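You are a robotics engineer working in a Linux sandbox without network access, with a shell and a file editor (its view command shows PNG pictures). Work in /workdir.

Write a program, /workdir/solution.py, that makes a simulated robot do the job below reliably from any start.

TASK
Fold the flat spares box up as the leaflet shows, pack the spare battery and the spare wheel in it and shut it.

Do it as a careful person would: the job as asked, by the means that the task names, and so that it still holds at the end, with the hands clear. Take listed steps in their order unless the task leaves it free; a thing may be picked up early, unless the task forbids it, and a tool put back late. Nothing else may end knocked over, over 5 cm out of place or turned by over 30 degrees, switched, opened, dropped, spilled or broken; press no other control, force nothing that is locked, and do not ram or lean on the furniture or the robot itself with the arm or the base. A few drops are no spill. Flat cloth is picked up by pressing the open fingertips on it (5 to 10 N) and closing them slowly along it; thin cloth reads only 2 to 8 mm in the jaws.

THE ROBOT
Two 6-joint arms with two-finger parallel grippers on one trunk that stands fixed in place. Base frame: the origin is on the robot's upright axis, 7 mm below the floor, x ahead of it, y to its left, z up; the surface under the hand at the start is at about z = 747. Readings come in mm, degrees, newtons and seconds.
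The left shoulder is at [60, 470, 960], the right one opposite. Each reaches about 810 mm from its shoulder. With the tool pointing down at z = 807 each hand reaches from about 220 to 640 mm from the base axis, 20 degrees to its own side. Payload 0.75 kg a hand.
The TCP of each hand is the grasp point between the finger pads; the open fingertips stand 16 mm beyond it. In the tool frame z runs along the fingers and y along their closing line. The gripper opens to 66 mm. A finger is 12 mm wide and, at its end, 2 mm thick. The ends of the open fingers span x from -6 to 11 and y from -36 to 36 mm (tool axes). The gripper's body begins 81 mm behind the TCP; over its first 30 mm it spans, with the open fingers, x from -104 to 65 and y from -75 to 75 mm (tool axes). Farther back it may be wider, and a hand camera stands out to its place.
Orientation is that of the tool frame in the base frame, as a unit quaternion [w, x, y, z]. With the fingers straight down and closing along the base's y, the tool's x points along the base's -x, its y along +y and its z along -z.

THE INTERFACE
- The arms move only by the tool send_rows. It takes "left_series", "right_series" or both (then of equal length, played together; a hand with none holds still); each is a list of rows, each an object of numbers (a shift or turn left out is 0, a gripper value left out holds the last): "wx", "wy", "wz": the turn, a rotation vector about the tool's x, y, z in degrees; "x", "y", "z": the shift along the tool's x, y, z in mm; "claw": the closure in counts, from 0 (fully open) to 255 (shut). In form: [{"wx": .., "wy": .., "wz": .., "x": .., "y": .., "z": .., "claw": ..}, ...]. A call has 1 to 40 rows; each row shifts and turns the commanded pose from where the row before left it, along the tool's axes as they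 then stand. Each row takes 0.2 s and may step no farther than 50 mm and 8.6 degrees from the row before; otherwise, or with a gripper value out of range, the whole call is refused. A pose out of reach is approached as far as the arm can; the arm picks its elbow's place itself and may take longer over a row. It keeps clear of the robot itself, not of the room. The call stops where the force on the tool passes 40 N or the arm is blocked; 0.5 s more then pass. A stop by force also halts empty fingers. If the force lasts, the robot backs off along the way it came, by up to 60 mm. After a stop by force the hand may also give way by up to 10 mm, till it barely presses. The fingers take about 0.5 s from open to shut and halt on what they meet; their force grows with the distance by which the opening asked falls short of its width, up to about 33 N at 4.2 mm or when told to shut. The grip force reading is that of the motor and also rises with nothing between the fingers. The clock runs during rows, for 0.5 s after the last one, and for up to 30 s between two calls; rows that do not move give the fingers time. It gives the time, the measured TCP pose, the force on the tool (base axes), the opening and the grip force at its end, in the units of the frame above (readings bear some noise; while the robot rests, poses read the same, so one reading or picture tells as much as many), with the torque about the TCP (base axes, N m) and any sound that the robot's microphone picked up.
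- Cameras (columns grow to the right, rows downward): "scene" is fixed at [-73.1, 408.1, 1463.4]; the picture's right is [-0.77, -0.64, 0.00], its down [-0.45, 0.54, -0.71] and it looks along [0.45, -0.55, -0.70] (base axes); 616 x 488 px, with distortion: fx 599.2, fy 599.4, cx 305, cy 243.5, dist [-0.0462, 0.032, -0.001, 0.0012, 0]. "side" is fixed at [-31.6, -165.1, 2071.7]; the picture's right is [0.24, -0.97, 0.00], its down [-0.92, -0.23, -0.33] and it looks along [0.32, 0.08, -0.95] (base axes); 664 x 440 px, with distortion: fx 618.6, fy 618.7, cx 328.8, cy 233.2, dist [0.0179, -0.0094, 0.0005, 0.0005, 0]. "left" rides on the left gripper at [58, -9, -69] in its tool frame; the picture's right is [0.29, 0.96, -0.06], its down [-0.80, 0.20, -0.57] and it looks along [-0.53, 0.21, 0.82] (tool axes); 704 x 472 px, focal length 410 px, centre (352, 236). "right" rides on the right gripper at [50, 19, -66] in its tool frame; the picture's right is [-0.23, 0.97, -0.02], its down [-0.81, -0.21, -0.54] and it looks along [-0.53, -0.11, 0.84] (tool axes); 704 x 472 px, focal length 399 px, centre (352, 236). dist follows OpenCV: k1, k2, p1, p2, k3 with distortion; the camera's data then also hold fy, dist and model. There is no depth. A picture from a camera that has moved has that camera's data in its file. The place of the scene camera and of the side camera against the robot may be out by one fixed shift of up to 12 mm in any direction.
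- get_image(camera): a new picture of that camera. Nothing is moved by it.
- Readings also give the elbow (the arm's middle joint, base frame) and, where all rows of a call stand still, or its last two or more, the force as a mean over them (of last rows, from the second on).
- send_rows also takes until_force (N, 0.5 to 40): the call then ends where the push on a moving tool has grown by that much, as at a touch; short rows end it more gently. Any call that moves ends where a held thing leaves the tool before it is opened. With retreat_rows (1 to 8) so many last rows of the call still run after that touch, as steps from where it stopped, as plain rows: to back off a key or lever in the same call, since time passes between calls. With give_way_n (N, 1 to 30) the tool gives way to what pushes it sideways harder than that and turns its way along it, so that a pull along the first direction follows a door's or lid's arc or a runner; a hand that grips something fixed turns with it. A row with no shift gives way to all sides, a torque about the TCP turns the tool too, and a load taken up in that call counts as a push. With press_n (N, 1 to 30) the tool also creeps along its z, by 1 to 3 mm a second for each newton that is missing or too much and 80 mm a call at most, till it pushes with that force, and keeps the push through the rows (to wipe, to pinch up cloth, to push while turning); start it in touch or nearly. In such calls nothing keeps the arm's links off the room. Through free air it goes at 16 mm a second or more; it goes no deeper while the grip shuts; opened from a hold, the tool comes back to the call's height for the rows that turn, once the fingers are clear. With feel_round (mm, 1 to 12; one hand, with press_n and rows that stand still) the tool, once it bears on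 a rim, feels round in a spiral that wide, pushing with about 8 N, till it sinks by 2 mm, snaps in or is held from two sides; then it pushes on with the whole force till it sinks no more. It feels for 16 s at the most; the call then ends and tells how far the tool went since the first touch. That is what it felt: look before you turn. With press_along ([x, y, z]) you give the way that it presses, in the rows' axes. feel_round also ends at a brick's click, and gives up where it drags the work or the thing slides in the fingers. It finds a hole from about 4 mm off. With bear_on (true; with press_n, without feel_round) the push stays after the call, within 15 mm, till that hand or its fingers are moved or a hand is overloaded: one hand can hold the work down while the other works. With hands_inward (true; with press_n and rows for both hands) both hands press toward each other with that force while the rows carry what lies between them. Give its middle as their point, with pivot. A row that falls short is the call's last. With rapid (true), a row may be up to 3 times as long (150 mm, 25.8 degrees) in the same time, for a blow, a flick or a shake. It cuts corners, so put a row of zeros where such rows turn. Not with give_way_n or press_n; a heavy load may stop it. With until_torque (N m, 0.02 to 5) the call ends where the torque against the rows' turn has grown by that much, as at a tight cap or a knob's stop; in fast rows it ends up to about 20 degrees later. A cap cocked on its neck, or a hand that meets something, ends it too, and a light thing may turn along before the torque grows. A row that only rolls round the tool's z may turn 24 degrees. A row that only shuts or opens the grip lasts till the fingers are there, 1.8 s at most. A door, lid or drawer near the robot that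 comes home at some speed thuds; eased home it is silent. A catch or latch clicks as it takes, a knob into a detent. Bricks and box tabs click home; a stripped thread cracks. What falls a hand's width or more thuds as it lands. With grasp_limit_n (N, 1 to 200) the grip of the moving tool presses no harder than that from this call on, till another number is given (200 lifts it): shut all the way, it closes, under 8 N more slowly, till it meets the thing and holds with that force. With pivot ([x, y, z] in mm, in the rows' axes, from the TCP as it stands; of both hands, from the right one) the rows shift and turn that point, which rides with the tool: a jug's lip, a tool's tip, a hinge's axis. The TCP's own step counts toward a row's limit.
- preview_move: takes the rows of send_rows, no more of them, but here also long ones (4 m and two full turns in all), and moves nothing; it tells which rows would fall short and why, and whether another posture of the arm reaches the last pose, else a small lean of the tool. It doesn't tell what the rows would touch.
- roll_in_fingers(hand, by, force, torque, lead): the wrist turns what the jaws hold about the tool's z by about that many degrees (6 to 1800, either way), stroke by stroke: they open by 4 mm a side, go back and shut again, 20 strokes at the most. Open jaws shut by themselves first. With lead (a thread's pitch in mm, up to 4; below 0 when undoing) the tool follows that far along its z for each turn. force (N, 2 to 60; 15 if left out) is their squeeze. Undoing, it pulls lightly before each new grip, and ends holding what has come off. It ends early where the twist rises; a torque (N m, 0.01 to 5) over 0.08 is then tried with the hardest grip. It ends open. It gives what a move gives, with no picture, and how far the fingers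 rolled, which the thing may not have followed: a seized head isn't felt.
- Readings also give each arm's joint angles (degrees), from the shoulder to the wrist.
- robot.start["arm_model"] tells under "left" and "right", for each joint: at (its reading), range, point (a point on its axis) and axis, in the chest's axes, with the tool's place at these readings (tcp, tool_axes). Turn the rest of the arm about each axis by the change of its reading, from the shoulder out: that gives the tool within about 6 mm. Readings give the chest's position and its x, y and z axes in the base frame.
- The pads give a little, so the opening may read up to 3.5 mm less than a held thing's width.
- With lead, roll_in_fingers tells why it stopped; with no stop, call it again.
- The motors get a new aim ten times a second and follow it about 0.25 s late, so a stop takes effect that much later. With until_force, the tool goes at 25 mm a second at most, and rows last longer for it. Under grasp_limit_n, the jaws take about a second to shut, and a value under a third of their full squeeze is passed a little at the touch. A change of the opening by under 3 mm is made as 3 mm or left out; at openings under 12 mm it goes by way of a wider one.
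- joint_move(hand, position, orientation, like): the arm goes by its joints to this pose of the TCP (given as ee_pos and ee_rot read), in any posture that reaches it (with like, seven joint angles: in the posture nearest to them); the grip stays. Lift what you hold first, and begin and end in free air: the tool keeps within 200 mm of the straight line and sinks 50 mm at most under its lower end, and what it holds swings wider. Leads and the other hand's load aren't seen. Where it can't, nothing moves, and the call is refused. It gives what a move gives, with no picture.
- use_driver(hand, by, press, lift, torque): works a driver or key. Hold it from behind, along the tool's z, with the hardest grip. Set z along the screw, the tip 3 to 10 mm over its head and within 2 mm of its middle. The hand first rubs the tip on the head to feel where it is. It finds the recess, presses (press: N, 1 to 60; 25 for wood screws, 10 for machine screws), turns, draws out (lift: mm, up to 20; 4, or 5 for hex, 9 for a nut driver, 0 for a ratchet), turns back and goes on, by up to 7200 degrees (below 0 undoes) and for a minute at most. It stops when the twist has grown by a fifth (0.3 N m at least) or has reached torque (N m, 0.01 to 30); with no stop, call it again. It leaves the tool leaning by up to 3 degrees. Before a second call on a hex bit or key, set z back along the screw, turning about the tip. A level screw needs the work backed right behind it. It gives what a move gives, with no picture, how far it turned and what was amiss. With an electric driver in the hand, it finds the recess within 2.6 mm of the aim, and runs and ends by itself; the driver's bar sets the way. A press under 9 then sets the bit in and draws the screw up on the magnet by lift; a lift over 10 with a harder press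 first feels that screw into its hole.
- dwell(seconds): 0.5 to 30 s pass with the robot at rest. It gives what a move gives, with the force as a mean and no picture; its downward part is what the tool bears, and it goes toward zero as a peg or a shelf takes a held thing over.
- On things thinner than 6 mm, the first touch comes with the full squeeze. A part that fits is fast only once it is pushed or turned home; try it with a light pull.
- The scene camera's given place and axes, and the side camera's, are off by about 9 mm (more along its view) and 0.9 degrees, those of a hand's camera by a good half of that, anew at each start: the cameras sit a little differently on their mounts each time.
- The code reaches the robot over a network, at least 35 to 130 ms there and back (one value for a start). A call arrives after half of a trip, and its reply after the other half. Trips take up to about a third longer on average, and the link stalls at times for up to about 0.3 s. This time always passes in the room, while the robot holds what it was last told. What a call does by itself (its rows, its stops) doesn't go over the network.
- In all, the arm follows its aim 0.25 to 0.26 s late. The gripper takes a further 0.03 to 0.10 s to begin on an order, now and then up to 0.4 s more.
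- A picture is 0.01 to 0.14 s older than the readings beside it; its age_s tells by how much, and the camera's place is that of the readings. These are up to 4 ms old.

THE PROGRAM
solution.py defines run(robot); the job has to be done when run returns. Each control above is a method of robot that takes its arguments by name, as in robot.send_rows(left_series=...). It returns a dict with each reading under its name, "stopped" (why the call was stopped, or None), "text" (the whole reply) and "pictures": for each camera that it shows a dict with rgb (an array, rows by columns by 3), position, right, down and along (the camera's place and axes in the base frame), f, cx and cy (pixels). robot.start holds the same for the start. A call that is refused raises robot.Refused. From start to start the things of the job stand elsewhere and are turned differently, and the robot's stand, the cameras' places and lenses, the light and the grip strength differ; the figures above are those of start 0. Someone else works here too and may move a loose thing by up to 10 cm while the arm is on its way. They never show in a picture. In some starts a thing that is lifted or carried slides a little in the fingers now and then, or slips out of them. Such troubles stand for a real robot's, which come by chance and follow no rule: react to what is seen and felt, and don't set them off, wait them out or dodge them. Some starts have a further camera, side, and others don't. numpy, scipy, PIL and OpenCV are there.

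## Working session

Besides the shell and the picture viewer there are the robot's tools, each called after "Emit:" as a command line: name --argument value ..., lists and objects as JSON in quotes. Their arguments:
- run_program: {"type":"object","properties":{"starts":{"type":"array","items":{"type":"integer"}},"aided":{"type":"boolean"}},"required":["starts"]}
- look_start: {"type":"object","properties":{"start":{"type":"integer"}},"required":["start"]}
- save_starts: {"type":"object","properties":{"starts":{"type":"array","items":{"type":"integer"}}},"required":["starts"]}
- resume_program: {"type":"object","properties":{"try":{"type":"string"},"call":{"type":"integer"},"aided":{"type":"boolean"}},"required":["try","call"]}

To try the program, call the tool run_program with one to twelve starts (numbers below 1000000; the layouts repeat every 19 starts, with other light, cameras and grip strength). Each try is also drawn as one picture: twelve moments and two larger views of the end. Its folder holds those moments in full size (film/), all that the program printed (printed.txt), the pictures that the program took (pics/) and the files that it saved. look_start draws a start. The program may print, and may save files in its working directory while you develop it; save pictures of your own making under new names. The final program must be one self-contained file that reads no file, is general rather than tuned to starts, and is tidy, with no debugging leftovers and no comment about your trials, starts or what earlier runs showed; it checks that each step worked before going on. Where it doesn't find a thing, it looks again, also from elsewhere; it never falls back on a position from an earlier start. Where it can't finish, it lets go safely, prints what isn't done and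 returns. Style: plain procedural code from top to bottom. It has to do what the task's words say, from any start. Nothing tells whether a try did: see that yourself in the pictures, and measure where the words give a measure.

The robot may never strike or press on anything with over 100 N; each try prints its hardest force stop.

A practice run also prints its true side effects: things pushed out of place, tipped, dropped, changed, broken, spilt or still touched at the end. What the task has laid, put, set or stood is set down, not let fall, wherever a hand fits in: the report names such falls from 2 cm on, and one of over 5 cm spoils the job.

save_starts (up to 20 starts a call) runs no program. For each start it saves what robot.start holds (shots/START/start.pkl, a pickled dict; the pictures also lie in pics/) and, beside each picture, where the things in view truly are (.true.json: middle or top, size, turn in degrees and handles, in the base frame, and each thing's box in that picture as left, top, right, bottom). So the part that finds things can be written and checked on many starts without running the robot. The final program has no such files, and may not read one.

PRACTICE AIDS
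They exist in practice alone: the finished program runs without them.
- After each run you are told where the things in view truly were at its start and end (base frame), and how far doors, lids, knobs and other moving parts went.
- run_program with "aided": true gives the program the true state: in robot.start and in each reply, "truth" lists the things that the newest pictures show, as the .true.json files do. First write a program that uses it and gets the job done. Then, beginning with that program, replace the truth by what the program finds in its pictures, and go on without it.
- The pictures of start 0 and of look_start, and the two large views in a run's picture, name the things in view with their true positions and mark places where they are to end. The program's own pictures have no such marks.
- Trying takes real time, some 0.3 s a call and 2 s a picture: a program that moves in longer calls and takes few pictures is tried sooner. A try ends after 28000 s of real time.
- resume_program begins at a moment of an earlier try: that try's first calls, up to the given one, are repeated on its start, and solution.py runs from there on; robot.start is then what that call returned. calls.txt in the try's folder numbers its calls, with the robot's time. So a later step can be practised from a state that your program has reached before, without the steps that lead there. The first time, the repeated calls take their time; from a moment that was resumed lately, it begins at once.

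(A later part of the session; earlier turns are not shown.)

```bash
cd /workdir && cat src/vision.py src/dev.py build.py tr.sh
```

```text
# ---------------------------------------------------------------- seeing

def given_camera(picture):
    u, _, v = np.linalg.svd(np.array([picture["right"], picture["down"], picture["along"]], float).T)
    return pose(u @ v, picture["position"])


def camera_mount(view, x):
    error = x[AT[view["name"]]]
    return pose(turn(error[:3]), error[3:]) @ view["mount"]


def camera_pose(view, x):
    name, shake = view["name"], x[AT["shake"]]
    if name not in HANDS:
        error = x[AT[name]]
        return view["given"] @ pose(turn(error[:3]), error[3:])
    tool = true_tool(name, view["given"] @ inv(view["mount"]), view["joints"], x)
    return tool @ pose(turn(shake[:3]), shake[3:]) @ camera_mount(view, x)


def project(view, camera, points):
    p = (points - camera[:3, 3]) @ camera[:3, :3]
    depth = np.maximum(p[..., 2], 1.0)
    u, v = p[..., 0] / depth, p[..., 1] / depth
    if "dist" in view:
        k1, k2, p1, p2, k3 = view["dist"]
        r2 = np.minimum(u * u + v * v, 1.0)
        radial = 1 + r2 * (k1 + r2 * (k2 + r2 * k3))
        u, v = (u * radial + 2 * p1 * u * v + p2 * (r2 + 2 * u * u),
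                v * radial + p1 * (r2 + 2 * v * v) + 2 * p2 * u * v)
    return np.stack([u * view["f"] + view["cx"] - 0.5, v * view.get("fy", view["f"]) + view["cy"] - 0.5], -1)


def sample(image, pixels):
    """The image at pixels given as a grid; 0 outside the picture."""
    return cv2.remap(image, np.clip(pixels, -9, 9999).astype(np.float32), None, cv2.INTER_LINEAR)


def finger_corners(gap, side, length=1.0):
    corners = np.vstack([FINGER[:4], FINGER[:4] + (FINGER[4:] - FINGER[:4]) * length])
    return (corners + EY * gap / 2) * (1, side, 1)


def table_grid(step):
    return np.stack(np.meshgrid(np.arange(40, 800, step), np.arange(-800, 600, step), [table_z()],
                                indexing="ij"), -1)[:, :, 0]


def prepare(name, picture):
    """A picture with its colours set against the table's white and a mask of what the fingers leave free."""
    view = dict(picture, name=name, given=given_camera(picture))
    rgb = cv2.GaussianBlur(picture["rgb"].astype(np.float32), (0, 0), 0.7)
    free = np.zeros(rgb.shape[:2], np.uint8)
    free[4:-4, 4:-4] = 1
    if name in HANDS:
        view.update(mount=state[name]["mount"], joints=read_joints(name), gap=gap_now(name))
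        for side in (-1, 1):
            outline = project(view, camera_mount(view, state["x"]), finger_corners(view["gap"], side, 1.9))
            cv2.fillConvexPoly(free, cv2.convexHull(outline.astype(np.int32)), 0)
        free = cv2.erode(free, np.ones((9, 9)))
    view["free"] = free.astype(np.float32)
    pixels = project(view, camera_pose(view, state["x"]), table_grid(6))
    colours = sample(rgb, pixels)[sample(view["free"], pixels) > 0.99]
    if len(colours) < 50:
        colours = rgb[free > 0]
    light = colours[colours.sum(1) > 0.5 * np.percentile(colours.sum(1), 90)]
    white = np.median(light[light[:, 2] >= np.percentile(light[:, 2], 93)], axis=0)
    view["colour"] = rgb / np.maximum(white, 1)
    red, green, blue = np.moveaxis(view["colour"], 2, 0)
    view["yellow"] = (red + green) / 2 - blue
    view["light"] = view["colour"].max(2)
    tan = view["yellow"] / (view["light"] + 0.05)
    lit = (view["light"] > 0.3) * view["free"]
    view["card"] = np.clip((tan - 0.17) / 0.07, -1, 1) * lit * (green > 0.55 * red)
    return view


def take(name):
    return prepare(name, command("get_image", camera=name)["pictures"][name])


def strongest_step(image, pixels, normals, reach):
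    """Along each normal, where the image falls most steeply, and by how much."""
    offsets = np.arange(-reach - 1, reach + 1.1, 0.5)
    profile = sample(image, pixels[:, None] + normals[:, None] * offsets[:, None])
    fall = profile[:, :-2] - profile[:, 2:]
    best = fall.argmax(1)
    k, rows = np.clip(best, 1, fall.shape[1] - 2), np.arange(len(fall))
    a, b, c = fall[rows, k - 1], fall[rows, k], fall[rows, k + 1]
    shift = offsets[k + 1] + 0.25 * np.clip((c - a) / (2 * b - a - c + 1e-6), -1, 1)
    return pixels + normals * shift[:, None], b * (best == k)


def improve(x, residuals, places, scale, noise):
    """A robust Gauss-Newton step on the residuals and the present estimate; gives the new mean and covariance."""
    r = residuals(x)
    J = np.zeros((len(r), len(x)))
    for k in places:
        nudged = x.copy()
        nudged[k] += 0.02
        J[:, k] = (residuals(nudged) - r) / 0.02
    known = np.linalg.inv(state["P"])
    step = np.zeros(len(x))
    for _ in range(6):
        weights = 1 / (1 + ((r + J @ step) / scale) ** 2) / noise ** 2
        H = known + J.T @ (J * weights[:, None])
        step = -np.linalg.solve(H, known @ (x - state["x"]) + J.T @ (weights * r))
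    return x + step, np.linalg.inv(H)


def fit_fingers(view):
    """Find how the hand camera sits from the outline of the fingertips."""
    x, places = state["x"].copy(), AT[view["name"]]
    dark = -np.log(view["light"] + 0.3)
    points, ahead = [], []
    for side in (-1, 1):
        corners = finger_corners(view["gap"], side)
        outline = project(view, camera_mount(view, x), corners).astype(np.float32)
        hull = cv2.convexHull(outline, returnPoints=False).ravel()
        for a, b in zip(hull, np.roll(hull, -1)):
            count = 0 if min(a, b) > 3 else int(min(20, np.linalg.norm(outline[a] - outline[b]) / 4))
            points += [corners[a] + (corners[b] - corners[a]) * (k + 0.5) / count for k in range(count)]
            ahead += [unit(corners[b] - corners[a])] * count
    points, ahead = np.array(points), np.array(ahead)
    mount = camera_mount(view, x)
    along = project(view, mount, points + ahead) - project(view, mount, points)
    normals = along[:, ::-1] * (1, -1) / np.linalg.norm(along, axis=1)[:, None]
    spread = min(4.0, np.sqrt(np.diag(state["P"])[places[3:]]).max())
    shifts = np.stack(np.meshgrid(*[np.linspace(-3.5, 3.5, 21) * spread] * 3), -1).reshape(-1, 3)
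    pixels = project(view, mount, points - shifts[:, None])
    limit = np.array(dark.shape[::-1]) - 1
    contrast = sample(dark, np.clip(pixels - 5 * normals, 0, limit)) - sample(dark, np.clip(pixels + 5 * normals, 0, limit))
    x[places[3:]] += shifts[np.minimum(contrast, 0.3).sum(1).argmax()]
    for reach in (10, 6, 3, 3):
        found, strength = strongest_step(dark, project(view, camera_mount(view, x), points), normals, reach)
        good = (strength > 0.04) & np.all((found > 3) & (found < limit - 3), axis=1)

        def residuals(y):
            return ((project(view, camera_mount(view, y), points) - found) * normals).sum(1)[good]

        x, P = improve(x, residuals, places, reach / 4, 2.0)
    quality = np.sum(np.abs(residuals(x)) < 1.2) / len(points)
    if quality > 0.6:
        state.update(x=x, P=P)
    return quality


def edge_points(x, chosen, heights):
    T = np.array(list(panels_now(x).values()))[EDGE_PANEL[chosen]]
    points = np.einsum("nij,nj->ni", T[:, :3, :3], EDGE_POINT[chosen] + np.outer(heights, EZ)) + T[:, :3, 3]
    return points, np.einsum("nij,nj->ni", T[:, :3, :3], EDGE_NORMAL[chosen]), T[:, :3, 2]


def picture_normals(view, camera, points, outward, up):
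    pixels = project(view, camera, points)
    along = project(view, camera, points + np.cross(outward, up)) - pixels
    normals = along[:, ::-1] * (1, -1) / (np.linalg.norm(along, axis=1)[:, None] + 1e-9)
    side = ((project(view, camera, points + outward) - pixels) * normals).sum(1)
    return pixels, normals * np.sign(side)[:, None]


def find_blank(views):
    """Search the whole table for the outline of the flat blank; gives how well it matches."""
    step = 5
    grid = table_grid(step)
    seen = sum(sample(v["card"], project(v, camera_pose(v, state["x"]), grid)) for v in views)
    seen = cv2.copyMakeBorder(np.clip(seen, -1, 1), 85, 85, 85, 85, cv2.BORDER_CONSTANT)
    best = (-np.inf,)
    for yaw in range(-180, 180, 3):
        shape = np.zeros((171, 171), np.float32)
        for _, _, _, outline in PANELS.values():
            corners = outline @ rz(yaw)[:2, :2].T / step + 85
            cv2.fillPoly(shape, [np.round(corners[:, ::-1]).astype(np.int32)], 1)
        match = cv2.matchTemplate(seen, 2 * shape - cv2.dilate(shape, np.ones((11, 11))), cv2.TM_CCORR)
        cell = np.unravel_index(match.argmax(), match.shape)
        best = max(best, (match.max() / shape.sum(), *grid[cell], yaw))
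    expect("box", best[1:], [30, 30, 0, 8])
    return best[0]


def fit_flat(view, shift, swing):
    x = state["x"].copy()
    camera = camera_pose(view, x)
    chosen = np.flatnonzero(EDGE_CUT)
    heights = np.full(len(chosen), CARD)
    points, outward, up = edge_points(x, chosen[::2], heights[::2])
    shifts = np.stack(np.meshgrid(*[np.arange(-shift, shift + 1, 3.0)] * 2, [0.0]), -1).reshape(-1, 1, 3)
    best = (-np.inf,)
    for yaw in np.arange(-swing, swing + 0.1, 1.5):
        T = about(box_pose(x)[:3, 3], EZ * yaw)
        on, off = (sample(view["card"], project(view, camera, apply(T, points + d * outward) + shifts)) for d in (-5, 5))
        score = np.minimum(on, -off).clip(0).sum(1) + np.minimum(on, 0).sum(1)
        best = max(best, (score.max(), *shifts[score.argmax(), 0], yaw))
    x[AT["box"]] += best[1:]
    name = view["name"]
    places = np.concatenate([AT[n] for n in ["box", name] + ([name + " joints", "shake"] if name in HANDS else [])])
    for reach in (12, 8, 5, 3, 2) if name in HANDS else (5, 3, 2):
        pixels, normals = picture_normals(view, camera_pose(view, x), *edge_points(x, chosen, heights))
        found, strength = strongest_step(view["yellow"], pixels, normals, reach)
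        shown = sample(view["free"], pixels[None])[0] > 0.99
        good = shown & (strength > 0.03)

        def residuals(y):
            pixels = project(view, camera_pose(view, y), edge_points(y, chosen[good], heights[good])[0])
            return ((pixels - found[good]) * normals[good]).sum(1)

        x, P = improve(x, residuals, places, reach / 4, 1.0)
    hits = np.sum(np.abs(residuals(x)) < 0.8)
    if hits > max(40, 0.3 * shown.sum()):
        state.update(x=x, P=P)
        fix("shake", 0)
        return True
    return False


def spot(view, item):
    """Look for the battery's red case or the wheel's blue hub and note its middle and turn; tells if it was seen."""
    step = 1.5
    grid = table_grid(step) + ITEM_HEIGHT * EZ
    pixels = project(view, camera_pose(view, state["x"]), grid)
    red, green, blue = np.moveaxis(sample(view["colour"], pixels), 2, 0)
    if item == "battery":
        mask, shortest, longest = (green < 0.6 * red) & (blue < 0.75 * red) & (red > 0.2), (62, 17), (100, 56)
    else:
        mask, shortest, longest = (red < 0.62 * blue) & (blue > 0.22), (24, 21), (46, 44)
    mask = cv2.morphologyEx(mask.astype(np.uint8), cv2.MORPH_CLOSE, np.ones((3, 3)))
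    last, found = state["items"].get(item, box_place()), []
    for contour in cv2.findContours(mask, cv2.RETR_EXTERNAL, cv2.CHAIN_APPROX_NONE)[0]:
        hull = cv2.convexHull(grid[contour[:, 0, 1], contour[:, 0, 0], :2].astype(np.float32))
        middle, size, yaw = cv2.minAreaRect(hull)
        yaw += 90 * (size[0] < size[1])
        size = np.sort(size)[::-1] + step
        oblong = size[0] > 1.35 * size[1]
        if np.all((size > shortest) & (size < longest)) and oblong == (item == "battery") \
                and cv2.contourArea(hull) > 0.6 * size.prod():
            found.append(vec(*middle, ((yaw + 90) % 180 - 90) * oblong))
    if found:
        state["items"][item] = min(found, key=lambda place: np.linalg.norm((place - last)[:2]))
    return bool(found)


# ---- development harness
import pickle, base64, traceback, zlib, sys
np.set_printoptions(suppress=True, linewidth=200, precision=1)
LOG = []
TRUE = {'front wall': 'front', 'wall top': 'rim', 'inner wall': 'inner', 'back wall': 'back', 'lid': 'lid', 'lid flap': 'flap'}
for a_, b_ in (('right', 'near'), ('left', 'far')):
    TRUE.update({a_ + ' side': b_ + ' side', a_ + ' front ear': b_ + ' front ear', a_ + ' back ear': b_ + ' back ear', a_ + ' lid wing': b_ + ' wing'})
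def short(n): return ''.join(w[0] for w in n.split()) if ' ' in n else n
class Spy:
    def __init__(s, robot, n=0):
        s.r, s.n, s.start, s.Refused, s.truth, s.known, s.shown = robot, n, robot.start, robot.Refused, {t['name']: t for t in robot.start.get('truth', [])}, {}, {}
        s.f = open('trace.txt', 'w')
    def __getattr__(s, name):
        def call(**a):
            s.n += 1
            r = getattr(s.r, name)(**a)
            if 'truth' in r: s.truth = {t['name']: t for t in r['truth']}
            who = [f.name for f in traceback.extract_stack() if f.name not in ('call', 'command', 'play', 'follow', 'move', 'run', 'see_through', 'main', '<module>', 'dev_see')][-3:]
            if name != 'get_image':
                ang = {TRUE[k[16:]]: t['now'] for k, t in s.truth.items() if k[16:] in TRUE}
                ch = {k: v for k, v in ang.items() if abs(v - s.shown.get(k, 0)) > 1.4}; s.shown.update(ch)
                b = s.truth.get('flat spares box')
                hs = [h for h in HANDS if h + '_series' in a]; old = state['reply']; state['reply'] = r
                print('#%d' % s.n, '>'.join(who), *['%s g%.0f/%.0f F%s m%s' % (h[0], gap_now(h), r[h + '_grasp_force'], ints(r[h + '_force']), ints(miss(h))) for h in hs],
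                      '| %s %s' % (ints(b['centre'][:2] + [b.get('yaw', 0) % 360 - 180]), b.get('tilt')) if b else '', *['%s=%.0f' % (short(k), v) for k, v in ch.items()], file=s.f)
                state['reply'] = old
            for l in r['text'].split('\n'):
                if name != 'get_image' and not l.startswith(('left_', 'right_', 'left joints', 'right joints', 'chest', 'time_s', 'truth', 'stops so far')):
                    print('   #%d' % s.n, who[-2:], l[:150]); print('   ', l[:250], file=s.f)
            return r
        return call
def ints(v): return '(' + ','.join('%d' % round(x) for x in v) + ')'
def snapshot():
    return pickle.dumps({k: v for k, v in state.items() if k != 'robot' and k != 'reply'} | {'reply': {k: v for k, v in state['reply'].items() if k not in ('pictures', 'truth')}})
def true_state():
    T = state['robot'].truth; out = {TRUE[k[16:]]: t['now'] for k, t in T.items() if k[16:] in TRUE}
    P, Q = ([(0, 0, 1.5)], [T['flat spares box']['centre']]) if 'flat spares box' in T else ([], [])
    for k, n in (('right side', 'near side'), ('left side', 'far side'), ('front wall', 'front'), ('back wall', 'back')):
        if 'flat spares box ' + k in T: P.append(PANELS[n][1]); Q.append(T['flat spares box ' + k]['pivot'])
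    if len(P) > 2:
        P, Q = np.array(P, float), np.array(Q, float)
        pitch = -np.degrees(np.arcsin(np.polyfit(P[:, 1], Q[:, 2], 1)[0])) if angle('pitch') > 1 and np.ptp(P[:, 1]) > 0 else angle('pitch')
        P = apply(about(FRONT_EDGE, -EX * pitch), P)
        p, q = (P - P.mean(0))[:, :2] @ (1, 1j), (Q - Q.mean(0))[:, :2] @ (1, 1j)
        yaw = np.degrees(np.angle((q * p.conj()).sum()))
        out['box'] = vec(*(Q.mean(0) - rz(yaw) @ P.mean(0)), yaw); out['pitch'] = pitch
    return out
def pack_view(view):
    return {k: (cv2.imencode('.png', v)[1] if k == 'rgb' else v) for k, v in view.items() if not isinstance(v, np.ndarray) or v.size < 100 or k == 'rgb'}
real_fit = globals().get('fit_box')
def fit_box(view):
    t = true_state(); n = state['robot'].n
    LOG.append(dict(n=n, view=pack_view(view), truth=t, state=snapshot()))
    loose = [c for c in CREASES if state['P'][AT[c][0], AT[c][0]] > 4]
    if SYNC:
        state['flip'] = not state.get('flip')
        for k, v in t.items():
            if k == 'box': state['x'][AT['box'][[0, 1, 3]]] = (v + state['bias'])[[0, 1, 3]]
            else: state['x'][AT[k]] = v
        if not state['flip']:
            for k in t:
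                for i in (AT[k][[0, 1, 3]] if k == 'box' else AT[k]): state['P'][i] = 0; state['P'][:, i] = 0; state['P'][i, i] = 0.2
            print(' #%d look' % n, box_place(), *['%s=%.0f' % (short(c), angle(c)) for c in loose])
        return not state['flip']
    ok = real_fit(view)
    print(' #%d %s' % (n, view['name'][0]), 'ok' if ok else 'BAD', box_place(), *(['err', (state['x'][AT['box']] - t['box'] - state['bias'])] if 'box' in t and 'bias' in state else []),
          *['%s=%.0f%s' % (short(c), angle(c), '(%.0f)' % t[c] if c in t else '') for c in CREASES if c in loose or abs(angle(c) - t.get(c, angle(c))) > 5])
    return ok
def run(robot):
    out = sys.stdout; sys.stdout = open('out.txt', 'w'); first = 0
    try:
        if RESUME:
            n, first, s = pickle.loads(zlib.decompress(base64.b64decode(RESUME)))
            state.update(pickle.loads(s)); state['robot'] = Spy(robot, n)
        else:
            begin(Spy(robot))
        for k, step in list(enumerate(STEPS))[first:LAST]:
            print('== %d %s #%d t%.0f' % (k, step[0], state['robot'].n, state['reply']['time_s'])); print('==', k, step[0], file=state['robot'].f)
            open('mark_%d.pkl' % k, 'wb').write(pickle.dumps((state['robot'].n, k, snapshot())))
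            if not see_through(*step): back_off(); print('FAILED', step[0]); break
            if k == 0:
                t = true_state()
                if 'box' in t: state['bias'] = state['x'][AT['box']] - t['box']; print('bias', state['bias'])
        else:
            open('mark_%d.pkl' % (k + 1), 'wb').write(pickle.dumps((state['robot'].n, k + 1, snapshot())))
            print('DONE #%d t%.0f' % (state['robot'].n, state['reply']['time_s'])); withdraw('left')
    except Exception:
        traceback.print_exc(file=sys.stdout)
    sys.stdout.close(); sys.stdout = out; state['robot'].f.close()
    pickle.dump(LOG, open('log.pkl', 'wb'))
import sys,base64,zlib,pickle,os
# build.py [final] [sync] [last=N] [markfile]
A=sys.argv[1:]
parts=['kin','model','motion','vision','work']+([] if 'final' in A else ['dev'])+[a[4:] for a in A if a.startswith('exp=')]
s=''.join(open(f'src/{p}.py').read() for p in parts)
if 'final' not in A:
    r=None
    for a in A:
        if a.endswith('.pkl'):
            b=open(a,'rb').read(); r=base64.b64encode(zlib.compress(b)).decode(); print('resume at call',pickle.loads(b)[0])
    s+=f'\nRESUME={r!r}\nSYNC={"sync" in A}\nLAST={next((a[5:] for a in A if a.startswith("last=")),None)}\n'
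open('solution.py','w').write(s); compile(s,'s','exec')
#!/bin/bash
# tr.sh run from to
awk -v a=$2 -v b=$3 '/^#/{n=substr($1,2)+0} n>=a&&n<=b' runs/$1*/trace.txt | grep -v -e view_from -e 'withdraw>' -e '>travel' | sed -E 's/ [a-z_]+>([a-z_]+>[a-z_]+) / \1 /' | cut -c1-${4:-150}
```

```bash
cd /workdir && ls runs | tail -30 && ./tr.sh 059_start0 416 520 190 | head -120
```

```text
030_start10
031_start10
032_start10
033_start10
034_start10
035_start10
036_start10
037_start10
038_start10
039_start10
040_start10
041_start10
042_start10
043_start10
044_start10
045_start10
046_start10
047_start10
048_start10
049_start10
050_start10
051_start10
052_start10
053_start10
054_start10
055_start10
056_start10
057_start10
059_start0
059_start10
#426 grip_wall>arrive r g46/0 F(2,2,5) m(0,3,4) | (343,3,3) 0
#427 arrive>settle r g46/0 F(-2,-3,2) m(0,1,0) | (343,3,3) 0
#428 arrive>settle r g46/0 F(3,7,-5) m(1,0,0) | (343,3,3) 0
#429 arrive>settle r g46/0 F(4,7,-5) m(1,0,0) | (343,3,3) 0
#430 arrive>settle r g46/0 F(3,7,-5) m(1,0,0) | (343,3,3) 0
#431 grip_wall>arrive r g46/0 F(1,4,4) m(-1,0,0) | (343,3,3) 0
#432 grip_wall>stay r g2/33 F(2,2,5) m(0,-1,-1) | (343,3,3) 0 ns=89
#434 hold_down>arrive l g0/25 F(-5,4,4) m(-2,0,-3) | (343,3,3) 0
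#435 arrive>settle l g0/25 F(-2,0,-6) m(0,0,0) | (343,3,3) 0
#436 hold_down>arrive l g0/25 F(-5,6,5) m(1,0,1) | (343,3,3) 0 front=-0
#437 hold_down>stay l g0/26 F(1,0,13) m(1,-1,1) | (343,3,3) 0
#438 tip_onto_front>swing r g2/33 F(-5,-17,0) m(0,-2,-1) | (343,15,3) 29 front=29 back=-2
#439 tip_onto_front>wait | (343,15,3) 29
#440 tip_onto_front>swing r g2/33 F(6,13,-5) m(0,-2,-2) | (343,7,3) 16 front=16
#441 tip_onto_front>shift_hand l g0/26 F(-1,0,-6) m(2,0,0) | (343,8,3) 16
#442 tip_onto_front>swing r g2/33 F(5,11,-4) m(-1,1,-1) | (342,5,3) 1 front=14 back=1
#443 let_go>stay r g40/0 F(4,10,-5) m(-1,1,0) | (342,5,3) 0
#444 let_go>shift_hand r g40/0 F(4,9,-6) m(1,1,0) | (342,5,3) 0
#454 hold_down>arrive r g0/26 F(2,2,4) m(-3,1,0) | (342,5,3) 0
#455 arrive>settle r g0/26 F(-8,-8,2) m(0,-1,-2) | (342,5,3) 0
#456 arrive>settle r g0/26 F(-1,-2,-7) m(-1,-2,-2) | (342,5,3) 0
#457 arrive>settle r g0/26 F(2,4,-6) m(0,1,1) | (342,5,3) 0
#458 arrive>settle r g0/26 F(4,5,-4) m(0,0,0) | (342,5,3) 0
#459 hold_down>arrive r g0/26 F(3,3,3) m(-1,0,0) | (342,5,3) 0
#460 hold_down>stay r g0/26 F(10,11,18) m(-1,-1,-2) | (342,5,3) 0
#462 roll_front>arrive l g0/26 F(-6,1,4) m(-1,1,0) | (342,5,3) 0
#463 arrive>settle l g0/26 F(-4,2,4) m(1,0,0) | (342,5,3) 0
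#464 roll_front>arrive l g0/26 F(-6,2,5) m(-1,0,0) | (342,5,3) 0
#465 lock_front>roll_front l g0/26 F(-5,3,4) m(0,2,-1) | (342,5,3) 0
#466 lock_front>roll_front l g59/0 F(-7,8,2) m(1,0,0) | (342,5,3) 0 inner=7 rim=8 front=84 ffe=89 nfe=89
#467 lock_front>roll_front l g60/1 F(-4,5,7) m(2,-3,5) | (342,4,3) 0 rim=78 inner=12 front=89
#468 lock_front>roll_front l g46/1 F(0,1,9) m(1,0,2) | (342,4,3) 0 rim=89 front=84 inner=28
#469 lock_front>roll_front l g43/2 F(-3,3,7) m(-1,0,-1) | (342,4,3) 0 front=88 rim=95 inner=39
#470 lock_front>roll_front l g34/2 F(-4,4,7) m(-1,-2,1) | (342,4,3) 0 inner=45 rim=97
#471 lock_front>roll_front l g24/2 F(-6,5,6) m(-1,-3,1) | (342,4,3) 0 inner=58
#472 lock_front>roll_front l g27/2 F(0,0,8) m(0,-2,4) | (342,4,3) 0 inner=60
#473 lock_front>roll_front l g8/26 F(0,-1,-3) m(0,-1,3) | (342,4,3) 0 front=90 inner=109 rim=71
#474 roll_front>wait | (342,4,3) 0
#475 let_go>stay l g32/0 F(7,-9,-4) m(0,-1,3) | (342,4,3) 0
#476 let_go>shift_hand l g32/0 F(-1,0,-6) m(2,-2,2) | (342,4,3) 0
#484 hold_down>arrive r g0/26 F(1,2,4) m(0,1,0) | (339,1,3) 0
#485 arrive>settle r g0/26 F(0,2,2) m(0,0,-1) | (339,1,3) 0
#486 hold_down>arrive r g0/26 F(2,2,4) m(1,-1,0) | (339,1,3) 0
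#487 hold_down>stay r g0/26 F(3,5,16) m(1,-1,-1) | (339,1,3) 0
#489 press_rim>arrive l g0/24 F(2,-3,4) m(-1,2,2) | (339,1,3) 0
#490 arrive>settle l g0/24 F(-4,5,3) m(-1,-1,1) | (339,1,3) 0
#491 arrive>settle l g0/24 F(-8,8,1) m(0,0,0) | (339,1,3) 0
#492 press_rim>arrive l g0/23 F(0,-2,6) m(0,1,0) | (339,1,3) 0
#493 press_rim>stay l g0/24 F(1,-1,20) m(0,1,0) | (339,1,3) 0
#494 press_rim>stay l g0/24 F(7,-7,25) m(0,1,0) | (339,1,3) 0 inner=108
#495 press_rim>stay l g0/24 F(8,-7,34) m(0,1,0) | (339,1,3) 0
#496 press_rim>stay l g0/24 F(6,-8,34) m(0,1,0) | (339,1,3) 0
#497 press_rim>wait | (339,1,3) 0
#498 press_rim>shift_hand l g0/23 F(0,0,-6) m(0,0,-1) | (339,1,3) 0
#506 hold_down>arrive r g0/26 F(2,2,3) m(0,1,2) | (338,0,3) 0
#507 arrive>settle r g0/26 F(1,2,4) m(0,0,0) | (338,0,3) 0
#508 hold_down>arrive r g0/26 F(2,3,3) m(0,-1,0) | (338,0,3) 0
#509 hold_down>stay r g0/26 F(7,6,19) m(-1,-2,-2) | (338,0,3) 0
#511 press_rim>arrive l g0/22 F(1,-2,4) m(0,0,-1) | (338,0,3) 0
#512 press_rim>arrive l g0/22 F(2,-2,7) m(0,0,1) | (338,0,3) 0
#513 press_rim>stay l g0/23 F(3,-3,19) m(0,0,1) | (338,0,3) 0
#514 press_rim>stay l g0/22 F(5,-6,28) m(0,0,1) | (338,0,3) 0
#515 press_rim>stay l g0/23 F(7,-8,35) m(0,0,0) | (338,0,3) 0
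#516 press_rim>stay l g0/22 F(6,-8,37) m(0,0,0) | (338,0,3) 0
#517 press_rim>wait | (338,0,3) 0 inner=106
#518 press_rim>shift_hand l g0/22 F(-1,0,-6) m(1,0,-1) | (338,0,3) 0
```

```bash
cd /workdir && ls old/src_a; ls runs/059_start0* runs/048*; cat runs/048*/out.txt 2>/dev/null | head -60
```

```text
cal.py
dev.py
exp1.py
exp10.py
exp11.py
exp12.py
exp13.py
exp14.py
exp15.py
exp16.py
exp17.py
exp18.py
exp19.py
exp2.py
exp20.py
exp21.py
exp22.py
exp23.py
exp24.py
exp25.py
exp26.py
exp27.py
exp28.py
exp29.py
exp3.py
exp4.py
exp5.py
exp6.py
exp7.py
exp8.py
exp9.py
kin.py
model.py
motion.py
prim.py
vision.py
work.py
runs/048_start10:
calls.txt
film
film.png
log.pkl
mark_caught.pkl
mark_front.pkl
moves.pkl
out.txt
pics
printed.txt
solution.py

runs/059_start0:
calls.txt
film
film.png
log.pkl
mark_0.pkl
mark_1.pkl
mark_2.pkl
mark_3.pkl
mark_4.pkl
mark_5.pkl
mark_6.pkl
mark_7.pkl
mark_8.pkl
mark_9.pkl
out.txt
pics
printed.txt
solution.py
trace.txt
#321 deep [88.6, 90.5, 67.1, 89.2, 89.2, None, None] [345.4  12.8  -0.8] 0 | l g27/1 F[-6  7  4] m[ 0 -1  1] | r g0/16 F[-1 -1 18] m[0 0 1]
#322 squeeze [89.9, 71.7, 108.5, 88.4, 88.4, None, None] [345.4  12.8  -0.8] 0 | l g8/19 F[  8 -11  -7] m[0 1 0] | r g0/17 F[-1 -1 19] m[0 0 0]
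['stopped', 'text', 'time_s', 'left_ee_pos', 'left_ee_rot', 'left_force', 'left_mean force', 'left_torque', 'left_finger_gap', 'left_grasp_force', 'left_joint angles', 'left_elbow', 'right_ee_pos', 'right_ee_rot', 'right_force', 'right_mean force', 'right_torque', 'right_finger_gap', 'right_grasp_force', 'right_joint angles', 'right_elbow', "left joints allow a turn about the tool's z of", 'chest position', 'chest axes', 'truth', 'pictures'] None
#324 off [89.6, 74.2, 104.6, 88.5, 88.5, None, None] [345.2  12.8  -0.6] 0 | l g30/0 F[-1  1 -7] m[ 1  4 -1] | r g0/17 F[ 0 -2 19] m[0 0 0]
MARK caught 324 t 637.2
   #330 heard: click, click
#330 press 10 [89.5, 80.7, 98.3, 88.7, 88.7, None, None] [345.2  12.8  -0.6] 0 | l g0/15 F[ 4 -2 12] m[-1 -1 -1] | r g0/16 F[ 1 -1 18] m[0 0 0]
#331 press 18 [89.5, 80.8, 98.2, 88.7, 88.7, None, None] [345.2  12.8  -0.6] 0 | l g0/15 F[ 2 -2 17] m[-1 -1 -1] | r g0/17 F[ 0  0 19] m[0 0 0]
#332 press 26 [89.4, 83.2, 95.9, 88.8, 88.8, None, None] [345.2  12.8  -0.6] 0 | l g0/15 F[ 5 -8 24] m[-1 -1 -1] | r g0/16 F[ 1 -1 18] m[0 0 0]
#333 press 32 [89.3, 90.5, 88.6, 89.2, 89.2, None, None] [345.2  12.8  -0.6] 0 | l g0/15 F[ 11 -13  28] m[-1 -1 -2] | r g0/17 F[ 0  0 18] m[0 0 1]
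#334 wait [89.3, 91.5, 87.6, 89.3, 89.3, None, None] [345.2  13.   -0.6] 0 | l g0/15 F[ 10 -12  28] m[-1  0 -2] | r g0/16 F[ 0 -2 17] m[0 1 0]
#335 off [89.4, 91.5, 87.6, 89.3, 89.3, None, None] [345.2  13.   -0.6] 0 | l g0/15 F[-1  0 -6] m[ 0 -2  0] | r g0/16 F[-1 -2 19] m[0 1 0]
#336 wait [89.4, 91.5, 87.6, 89.3, 89.3, None, None] [345.2  13.   -0.6] 0 | l g0/15 F[ 0  0 -6] m[ 0 -2  0] | r g0/16 F[-1 -1 19] m[0 1 0]
MARK front 337 t 684.4
```

```bash
cd /workdir && ./tr.sh 059_start10 440 462 190 | head -40; head -40 runs/059_start10/out.txt; grep bias runs/059_start0/out.txt; sed -n 1,80p old/src_a/exp21.py | head -5; grep -l deep old/src_a/*.py
```

```text
#440 hold_down>arrive r g0/17 F(-2,-3,4) m(0,2,3) | (329,3,3) 0
#441 arrive>settle r g0/17 F(0,0,2) m(0,0,0) | (329,3,3) 0
#442 hold_down>arrive r g0/16 F(-7,-7,6) m(-1,-1,1) | (329,3,3) 0
#443 hold_down>stay r g0/17 F(5,10,18) m(-1,0,0) | (329,3,3) 0
#445 roll_front>arrive l g0/16 F(-6,2,6) m(-1,4,-2) | (329,3,3) 0
#446 arrive>settle l g0/16 F(-2,1,-6) m(0,1,-1) | (329,3,3) 0
#447 arrive>settle l g0/16 F(6,-3,-9) m(0,-1,1) | (329,3,3) 0
#448 arrive>settle l g0/15 F(-5,3,5) m(-1,-1,0) | (329,3,3) 0
#449 roll_front>arrive l g0/16 F(-4,1,5) m(0,0,0) | (329,3,3) 0
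#450 lock_front>roll_front l g0/16 F(-4,3,5) m(-1,1,0) | (329,3,3) 0
#451 lock_front>roll_front l g57/0 F(-6,8,1) m(0,1,1) | (330,3,3) 0 inner=7 rim=8 front=82 nfe=89 ffe=89
#452 lock_front>roll_front l g58/1 F(-4,5,8) m(1,-5,6) | (330,2,3) 0 rim=78 inner=12 front=88
#453 lock_front>roll_front l g47/2 F(-3,5,10) m(0,-1,1) | (330,2,3) 0 rim=85 inner=33 front=83
#454 lock_front>roll_front l g42/2 F(-1,3,9) m(0,-3,2) | (330,2,3) 0 front=85 inner=44
#455 lock_front>roll_front l g33/1 F(0,-2,2) m(-2,-3,0) | (330,3,3) 0 front=88 inner=47 rim=95
    stopped in row 3 (left hand): the held thing left the tool; the commanded pose is now the measured one
#456 lock_front>roll_front l g33/2 F(1,-3,0) m(-2,-3,0) r g0/17 F(-6,-5,13) m(0,-1,0) | (330,3,3) 0
#457 lock_front>roll_front l g26/2 F(0,1,1) m(1,-4,6) | (331,3,3) 0 inner=53
    stopped in row 3 (left hand): the held thing left the tool; the commanded pose is now the measured one
#458 lock_front>roll_front l g26/3 F(-7,9,2) m(1,-4,6) r g0/16 F(-1,1,12) m(0,-1,0) | (331,3,3) 0
#459 lock_front>roll_front l g28/3 F(-6,10,8) m(6,-4,14) | (332,1,2) 0 front=90 rim=96
#460 lock_front>roll_front l g21/21 F(7,-10,-6) m(5,-7,12) | (332,1,2) 0 inner=63 front=89
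#461 roll_front>wait | (332,1,2) 0 inner=65
#462 let_go>stay l g33/2 F(7,-13,-4) m(5,-7,13) | (332,1,2) 0 inner=58 rim=94
== 0 find the box #0 t0
bias [ 0.2 -2.5  0.3 -0.2]
== 1 clear a place for folding #31 t72
== 2 raise the far side #72 t132
 #76 look [ 389.8 -189.7   -1.1]
 #101 look [ 324.6 -154.1    2. ]
 #117 look [ 324.8 -152.9    2.6] fbe=24
 #132 look [ 322.  -154.1    2.7] fs=28 fbe=22
 #148 look [ 322.2 -154.9    2.7] fs=79
== 3 raise the near side #148 t286
 #152 look [ 322.2 -154.9    2.7]
 #167 look [ 391.2 -109.3   -6.1]
 #181 look [ 402.2 -107.3  -10.4] nbe=11
 #197 look [ 404.2 -104.5  -10.9] nbe=30
 #211 look [ 408.2 -104.3  -11. ] ns=28 nbe=28
 #226 look [ 389.8 -110.3   -7.5]
 #246 look [ 385.8 -111.3   -7.7] ns=82
== 4 keep the place clear #246 t468
== 5 square the near side #250 t474
 #254 look [ 385.8 -111.3   -7.7]
 #269 look [342.    5.5  -0.2]
 #296 look [341.8   7.9   0.7] ns=90 nfe=-21 nbe=-13
== 6 square the far side #296 t566
 #300 look [341.8   7.9   0.7]
 #332 look [340.4   7.9   0.3] fs=93 ffe=-34 fbe=-34
== 7 fold the near front ear #332 t637
 #338 look [340.4   7.9   0.3]
   #355 ['turn_ear_in', 'swing'] left hand out of reach, approached as far as the arm can: row 22 (row 22: joint 6 at its end (1 is at the shoulder); short by 1.0 mm and 3.0 degrees)
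Trying to fold the near front ear: the left hand fell short.
 #369 look [332.2  -1.1   2.7] nfe=86
== 8 fold the far front ear #369 t706
 #375 look [332.2  -1.1   2.7]
 #399 look [332.   -0.7   3. ] ffe=86
== 9 roll and lock the front wall #399 t765
 #405 look [332.   -0.7   3. ]
 #438 look [328.8   0.3   3. ] front=13
   #455 ['lock_front', 'roll_front'] stopped in row 3 (left hand): the held thing left the tool; the commanded pose is now the measured one
   #457 ['lock_front', 'roll_front'] stopped in row 3 (left hand): the held thing left the tool; the commanded pose is now the measured one
 #469 look [331.   -2.3   2.3] front=51 rim=56 inner=35
 #501 look [330.6  -6.9   2.6] front=50 rim=44 inner=52
bias [-2.9 -2.  -1.2 -0.4]
def jaw(C, p, tilt, flip, gap=0, finger=0, lean=0):
    R = ry(tilt) @ rx(lean * flip) @ rz(90 * flip) @ DOWN
    return C @ tool_at(np.asarray(p, float), R, TIP + EY * finger * flip * gap / 2)
def facing(C, way): return -np.sign(C[:3, 1] @ way)
def tsync():
old/src_a/exp23.py
```

```bash
cd /workdir && for r in 044 045 046 047; do echo == $r; cut -c1-170 runs/${r}_start10/out.txt | grep -v stopped | head -32; done
```

```text
== 044
grip 51.5 12.4
grip 33.5 14.0
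MARK moved 227 t 466.2
#239 135 [125.9] [346.2  11.8  -0.6] 0 | l g0/16 F[-1  0 14] m[1 0 0] | r g0/16 F[ -9 -10   3] m[-4  2  2]
#240 145 [136.2, -2.9, -2.3] [346.2  11.8  -0.6] 0 | l g0/17 F[ 0  0 14] m[1 0 0] | r g0/16 F[-10 -10  10] m[-8  0 -1]
#241 152 [141.5, -12.7, -13.5] [346.2  11.8  -0.6] 0 | l g0/16 F[-1  0 15] m[1 0 0] | r g0/16 F[-8 -9 17] m[-8  1  1]
#242 158 [147.0, -27.3, -28.2] [346.2  11.8  -0.6] 0 | l g0/17 F[ 0  0 14] m[1 0 0] | r g0/16 F[-10 -11  22] m[-9  1  2]
#243 held [156.3] [346.4  11.8  -0.5] 0 | l g0/16 F[ 0  0 16] m[1 0 0] | r g0/16 F[-5 -4 14] m[-6  1 -2]
#245 off [92.0, -32.4, -32.4] [346.4  11.8  -0.5] 0 | l g0/16 F[-1  1 16] m[1 0 0] | r g0/16 F[ 0 -2 -6] m[0 0 0]
#253 135 [124.9] [345.8  12.   -0.6] 0 | l g0/17 F[-1  1 16] m[0 0 0] | r g0/16 F[14 10  1] m[ 7 -3  5]
#254 145 [135.2, -1.6, -1.0] [345.8  12.   -0.6] 0 | l g0/16 F[ 0  1 15] m[0 0 0] | r g0/16 F[13 10  2] m[ 6 -3  5]
#255 152 [140.0, -9.2, -9.4] [345.8  12.   -0.6] 0 | l g0/16 F[ 0 -1 14] m[0 0 0] | r g0/16 F[ 8  4 14] m[ 8 -3  5]
#256 158 [145.8, -24.4, -25.6] [345.8  12.   -0.6] 0 | l g0/17 F[-1  0 14] m[0 0 0] | r g0/16 F[ 7  2 19] m[ 8 -3  6]
#257 held [158.8] [345.6  12.   -0.8] 0 | l g0/17 F[-1  1 15] m[0 0 0] | r g0/16 F[ 8  5 12] m[ 4 -3 -2]
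#259 off [93.2, -38.1, -38.1] [345.6  12.   -0.8] 0 | l g0/16 F[-1  1 17] m[0 1 0] | r g0/16 F[ 0  0 -6] m[ 1  0 -1]
MARK flat 261 t 531.3
#278 grip [-32.8] [344.4  13.6  -0.3] 0 | l g2/22 F[1 2 5] m[0 0 0] | r g0/16 F[-2 -4 14] m[-1  1  1]
#280 in [140.1] [344.4  13.6  -0.3] 0 | l g2/21 F[-1  5  7] m[1 0 0] | r g0/16 F[-3 -3 14] m[-1  1  1]
#283 off [81.7] [344.4  13.6  -0.3] 0 | l g30/0 F[ 0  1 -7] m[ 1 -2 -2] | r g0/16 F[-2 -3 14] m[0 1 1]
#290 grip [-37.8] [344.4  13.6  -0.3] 0 | l g2/21 F[-1  1  3] m[ 1 -1 -1] | r g0/16 F[-2 -3 15] m[-1  1  1]
#292 in [139.5] [343.8  13.8   0. ] 0 | l g2/21 F[-9 12  3] m[1 1 0] | r g0/17 F[-2 -3 13] m[-1  1  0]
#295 off [81.3] [343.8  13.8   0. ] 0 | l g30/0 F[ 0  0 -7] m[ 1 -1  0] | r g0/17 F[-3 -3 14] m[-1  1  0]
#312 tip [8.6] [340.8  14.6  -0.1] 9 | l g0/17 F[-2  0 14] m[0 0 1] | r g2/21 F[ -3 -10  -1] m[-1 -2 -2]
#313 tip [17.4] [340.8  18.    0. ] 17 | l g0/16 F[-2  0 15] m[0 0 1] | r g2/21 F[ -7 -14   1] m[-1 -3 -3]
#314 tip [26.9] [340.8  24.    0. ] 27 | l g0/16 F[-2  2 14] m[1 0 1] | r g2/21 F[ -8 -22   1] m[-1 -3 -1]
#316 back [15.6] [340.6  17.   -0.2] 16 | l g0/16 F[-2  1 16] m[1 0 1] | r g2/21 F[ 5 13 -5] m[-1 -3 -3]
#320 off [12.0] [340.6  16.2   0.2] 0 | l g0/16 F[ 0  1 -6] m[-1  0  2] | r g40/0 F[-1 -1 -6] m[-1  0  0]
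MARK tipped 321 t 652.5
#329 down d 21 [12.0, 0.5, 0.7] [340.6  16.2   0.2] 0 | l g60/1 F[-6  4  6] m[-1  1 -1] | r g40/0 F[-1 -1 -6] m[-1  0  1]
#330 shut [11.9, 0.5, 0.7] [340.6  16.2   0.2] 0 | l g41/0 F[-5  5  4] m[0 1 0] | r g40/0 F[ 0 -2 -6] m[0 0 1]
#331 fork 18 [5.8, 12.9, 18.0] [340.2  14.8   0. ] 0 | l g26/10 F[-5  6  5] m[-1  0 -1] | r g40/0 F[ 0 -1 -6] m[0 0 1]
#332 fork 45 [5.5, 14.0, 45.6] [337.8  19.2  -0.6] 0 | l g15/10 F[-6  6  6] m[-2  1 -2] | r g40/0 F[-2 -1 -6] m[0 0 1]
== 045
#357 behind [46.7, 0.0, 44.5, 86.1, 85.7, 83.3, 82.9] [338.6  18.6   0.9] 0 | l g56/0 F[0 0 4] m[1 0 1] | r g0/17 F[ 3  1 18] m[0 1 1]
#359 to (70, 6, 60) [71.8, 2.6, 58.9, 85.5, 85.3, 87.1, 87.0] [338.6  18.6   0.9] 0 | l g56/0 F[-6  7  2] m[-1  1  1] | r g0/16 F[ 3  0 20] m[0 1 1]
#360 to (88, 12, 78) [90.5, 6.6, 77.6, 85.5, 85.3, 90.0, 90.1] [338.6  18.6   0.9] 0 | l g50/0 F[-6  8  5] m[-1  1  1] | r g0/16 F[ 3  0 18] m[0 1 1]
#361 to (89, 30, 80) [90.5, 9.5, 93.2, 85.5, 85.3, 90.2, 90.3] [338.6  18.6   0.9] 0 | l g50/0 F[-5  7  7] m[0 0 3] | r g0/17 F[ 2  0 19] m[0 1 1]
#362 to (89, 45, 82) [89.7, 10.2, 124.9, 85.5, 85.5, 89.6, 89.6] [338.6  18.6   0.9] 0 | l g33/5 F[-5  8  8] m[-1  3 -1] | r g0/16 F[ 2  1 20] m[0 1 1]
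#363 to (89, 58, 84) [90.4, 17.2, 127.3, 86.1, 86.1, 89.9, 89.9] [338.6  18.6   0.9] 0 | l g28/8 F[-4  8 11] m[-1  2  2] | r g0/17 F[ 4  0 19] m[0 1 1]
#364 to (89, 65, 90) [90.4, 24.0, 126.6, 86.4, 86.4, 89.9, 89.9] [338.6  18.6   0.9] 0 | l g26/7 F[-7  9 11] m[ 0 -1  3] | r g0/16 F[ 3  1 19] m[0 1 1]
#365 squeeze [90.5, 41.0, 124.7, 87.0, 87.0, 89.9, 89.9] [338.6  18.6   0.9] 0 | l g16/20 F[-7  6 11] m[ 0 -4  6] | r g0/16 F[ 3 -1 18] m[0 1 1]
#366 wait [90.6, 58.7, 120.6, 87.7, 87.7, 90.0, 90.0] [338.8  18.2   0.6] 0 | l g8/14 F[-5  9  9] m[0 0 4] | r g0/17 F[ 2 -1 21] m[0 0 1]
MARK closed 366 t 721.6
#368 roll 6 [90.5, 59.8, 119.6, 87.8, 87.8, 90.0, 90.0] [338.8  18.2   0.6] 0 | l g9/15 F[-3  6 12] m[ 0 -1  0] | r g0/16 F[ 2  2 22] m[0 0 1]
#369 roll 12 [90.5, 60.3, 119.2, 87.9, 87.9, 90.0, 90.0] [338.8  18.2   0.6] 0 | l g12/21 F[-5  9 13] m[ 0 -1 -1] | r g0/16 F[ 3 -1 20] m[0 0 1]
#370 roll 18 [90.5, 60.5, 119.0, 87.9, 87.9, 90.0, 90.0] [338.8  18.2   0.6] 0 | l g16/21 F[-5  8 12] m[-1 -1 -1] | r g0/16 F[ 2  0 20] m[0 0 1]
#371 roll 24 [90.5, 60.6, 118.9, 87.9, 87.9, 90.0, 90.0] [338.8  18.2   0.6] 0 | l g20/21 F[-5  8 10] m[-1 -1 -3] | r g0/17 F[ 2  0 21] m[0 0 1]
#372 wait [90.5, 60.7, 118.8, 88.0, 88.0, 90.0, 90.0] [338.8  18.2   0.6] 0 | l g20/21 F[-5  8 10] m[-1 -1 -3] | r g0/17 F[ 2  1 22] m[0 0 1]
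#374 open [89.3, 51.5, 113.0, 88.0, 88.0, 89.5, 89.5] [338.8  18.2   0.6] 0 | l g49/0 F[-6  7  5] m[ 0  3 -1] | r g0/17 F[ 3  1 22] m[0 0 1]
  T#376 end box [339.0, 18.0, 735.0] 1.0 tilt 0 front 89.2, inner 112.4, rim 51.3, far front ear 89.5, near side 88.0, near back ear -32.3, far side 88.0, far back ear -3
MARK front 376 t 731.5
== 046
#368 light [90.5, 59.6, 119.8, 87.8, 87.8, 90.0, 90.0] [338.8  18.2   0.6] 0 | l g8/14 F[-10  11   8] m[0 0 3] | r g0/17 F[ 2  0 21] m[0 1 0]
#372 there [90.5, 59.9, 119.5, 87.9, 87.9, 90.0, 90.0] [338.8  17.6   0.5] 0 | l g8/14 F[-8 10  7] m[ 0 -1  3] | r g0/16 F[2 3 5] m[-1  1  1]
   #373 right hand out of reach, approached as far as the arm can: row 1 (row 1: the arm would mee
#373 press 10 [90.5, 60.0, 119.5, 88.0, 88.0, 90.0, 90.0] [338.8  17.6   0.5] 0 | l g8/14 F[-9  8  6] m[ 0 -1  3] | r g0/16 F[2 4 8] m[0 0 0]
   #374 right hand out of reach, approached as far as the arm can: row 1 (row 1: the arm would mee
#374 press 18 [90.5, 60.0, 119.4, 88.0, 88.0, 90.0, 90.0] [338.8  17.6   0.5] 0 | l g8/14 F[-9  9  7] m[ 0 -1  3] | r g0/17 F[2 6 8] m[0 0 0]
   #375 right hand out of reach, approached as far as the arm can: row 1 (row 1: the arm would mee
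#375 press 26 [90.5, 60.3, 119.2, 88.0, 88.0, 90.0, 90.0] [338.8  17.6   0.5] 0 | l g8/14 F[-9 10  7] m[ 0 -1  3] | r g0/17 F[ 4  7 11] m[0 0 0]
#376 wait [90.5, 60.5, 118.9, 88.0, 88.0, 90.0, 90.0] [338.6  17.6   0.3] 0 | l g8/15 F[-7  9  7] m[ 0 -1  3] | r g0/16 F[ 3  8 11] m[0 0 0]
#377 squeeze [90.5, 60.6, 118.9, 88.0, 88.0, 90.0, 90.0] [338.6  17.6   0.3] 0 | l g8/14 F[-9  9  6] m[ 0 -1  3] | r g0/16 F[ 3  9 10] m[0 0 0]
#378 wait [90.5, 60.6, 118.8, 88.0, 88.0, 90.0, 90.0] [338.4  17.6   0.3] 0 | l g8/14 F[-7 10  6] m[ 0 -1  3] | r g0/16 F[ 4  9 11] m[0 0 0]
#379 open [90.2, 58.0, 94.6, 88.0, 88.0, 89.7, 89.7] [338.4  17.6   0.3] 0 | l g50/0 F[-8  7  4] m[-1 -1  1] | r g0/17 F[ 3  9 10] m[0 0 0]
#380 wait [90.2, 58.0, 94.5, 88.0, 88.0, 89.7, 89.7] [338.4  17.6   0.3] 0 | l g50/0 F[-8  8  2] m[-1 -1  1] | r g0/16 F[3 8 9] m[0 0 0]
#381 off [57.2, 34.4, 72.1, 88.0, 88.0, 86.4, 86.4] [338.2  15.    0.6] 0 | l g50/0 F[-8  6  3] m[ 0 -1  1] | r g0/16 F[ 0 -1 -5] m[-1 -3 -7]
  T#383 end box [338.0, 15.0, 736.0] 1.0 tilt 0 front 57.2, inner 72.1, rim 34.4, far front ear 86.4, near front ear 86.4, near side 88.0, far side 88.0, near back ear -3
MARK front 383 t 750.6
== 047
#320 wait [88.7, 89.0, 73.3, 89.2, 89.2, 89.5, 89.5] [345.4  12.8  -0.8] 0 | l g19/19 F[-6  5  6] m[-1 -5  3] | r g0/16 F[-1 -1 18] m[0 0 0]
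#321 wait [88.6, 87.3, 76.0, 89.1, 89.0, 89.5, 89.5] [345.4  12.8  -0.8] 0 | l g19/18 F[-6  5  6] m[-1 -5  3] | r g0/16 F[ 0  0 18] m[0 0 0]
#322 wait [88.6, 85.7, 78.3, 89.0, 88.9, 89.5, 89.5] [345.4  12.8  -0.8] 0 | l g18/17 F[-6  6  8] m[-1 -4  3] | r g0/17 F[ 0 -1 18] m[0 0 0]
#324 deep [88.2, 84.8, 72.4, 88.8, 88.7, 89.5, 89.5] [345.4  12.8  -0.8] 0 | l g28/1 F[-6  7  5] m[-1 -1  0] | r g0/16 F[ 0 -1 19] m[0 0 0]
#325 squeeze [89.9, 71.7, 108.5, 88.4, 88.4, 89.6, 89.6] [345.4  12.8  -0.8] 0 | l g8/18 F[ 5 -7 -8] m[-1  1 -2] | r g0/17 F[-1 -2 19] m[0 0 0]
#326 wait [89.9, 71.7, 108.4, 88.4, 88.4, 89.6, 89.6] [345.4  12.8  -0.8] 0 | l g8/18 F[ 4 -7 -8] m[-1  1 -2] | r g0/16 F[-1 -2 19] m[0 0 0]
#327 wait [89.9, 71.7, 108.4, 88.4, 88.4, 89.6, 89.6] [345.4  12.8  -0.8] 0 | l g8/18 F[ 5 -7 -8] m[-1  1 -2] | r g0/17 F[-1 -1 20] m[0 0 0]
#328 wait [89.9, 71.7, 108.4, 88.4, 88.4, 89.6, 89.6] [345.4  12.8  -0.8] 0 | l g8/18 F[ 5 -8 -9] m[-1  1 -2] | r g0/17 F[ 0 -2 19] m[0 0 0]
#330 roll -6 [89.9, 71.3, 108.9, 88.4, 88.4, 89.6, 89.6] [343.8  13.8   0. ] 0 | l g9/19 F[  8 -14 -11] m[-3 -3 -3] | r g0/16 F[ 0  1 19] m[-1  1  0]
#332 roll -12 [89.7, 70.3, 108.4, 88.3, 88.3, 89.6, 89.6] [342.6  15.   -0.5] 0 | l g13/21 F[  8 -16 -11] m[-4 -3 -3] | r g0/16 F[ 0  2 17] m[-2  2  0]
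#333 open [89.8, 70.9, 107.8, 88.4, 88.4, 89.6, 89.6] [342.6  15.   -0.5] 0 | l g50/0 F[ 6 -7 -6] m[2 0 1] | r g0/17 F[-3  0 18] m[-2  2  0]
```

```bash
cd /workdir && grep -n "MOVES" old/src_a/*.py | head; ls runs/*/moves.pkl | head -50; cat mv.py | head -40; sed -n 455,460p runs/059_start10/calls.txt | cut -c1-600
```

```text
old/src_a/dev.py:6:LOG = []; MOVES = []
old/src_a/dev.py:18:                MOVES.extend((h, state[h]['aim'], state[h]['want'], read_pose(r, h), np.delete(r[h + '_joint angles'], 2), r[h + '_force'], r[h + '_torque'], s.n) for h in HANDS if h + '_series' in a and len(a[h + '_series']) < 40)
old/src_a/dev.py:51:    pickle.dump(LOG, open('log.pkl', 'wb')); pickle.dump(MOVES, open('moves.pkl', 'wb'))
runs/020_start10/moves.pkl
runs/021_start10/moves.pkl
runs/022_start10/moves.pkl
runs/023_start10/moves.pkl
runs/024_start10/moves.pkl
runs/025_start10/moves.pkl
runs/026_start10/moves.pkl
runs/027_start10/moves.pkl
runs/028_start10/moves.pkl
runs/029_start10/moves.pkl
runs/030_start10/moves.pkl
runs/031_start10/moves.pkl
runs/032_start10/moves.pkl
runs/033_start10/moves.pkl
runs/034_start10/moves.pkl
runs/035_start10/moves.pkl
runs/036_start10/moves.pkl
runs/037_start10/moves.pkl
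runs/038_start10/moves.pkl
runs/039_start10/moves.pkl
runs/040_start10/moves.pkl
runs/041_start10/moves.pkl
runs/042_start10/moves.pkl
runs/043_start10/moves.pkl
runs/044_start10/moves.pkl
runs/045_start10/moves.pkl
runs/046_start10/moves.pkl
runs/047_start10/moves.pkl
runs/048_start10/moves.pkl
runs/049_start10/moves.pkl
runs/050_start10/moves.pkl
runs/051_start10/moves.pkl
runs/052_start10/moves.pkl
runs/053_start10/moves.pkl
runs/054_start10/moves.pkl
runs/055_start10/moves.pkl
runs/056_start10/moves.pkl
runs/057_start10/moves.pkl
import pickle,sys,glob,numpy as np
exec(open('src/kin.py').read()); exec(open('src/model.py').read()); exec(open('src/motion.py').read())
np.set_printoptions(suppress=True,linewidth=200,precision=2)
d=sorted(glob.glob('runs/*'))[-1] if len(sys.argv)<2 else sys.argv[1]
for h,aim,want,T,q,F,M,n in pickle.load(open(d+'/moves.pkl','rb')):
    q=joints_for(h,T); qa=joints_for(h,aim); _,ax,pt=arm_chain(h,q)
    tau=((np.cross(T[:3,3]-pt,F)/1000+M)*ax).sum(1)
    print(n,h,'aim-read',(aim[:3,3]-T[:3,3]).round(1),'dq',q-qa,'tau',tau,'g',gravity_load(h,q)[1:5])
455 875.4 s send_rows
456 876.2 s send_rows
457 877.8 s send_rows
458 878.7 s send_rows
459 881.2 s send_rows
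460 882.9 s send_rows
```

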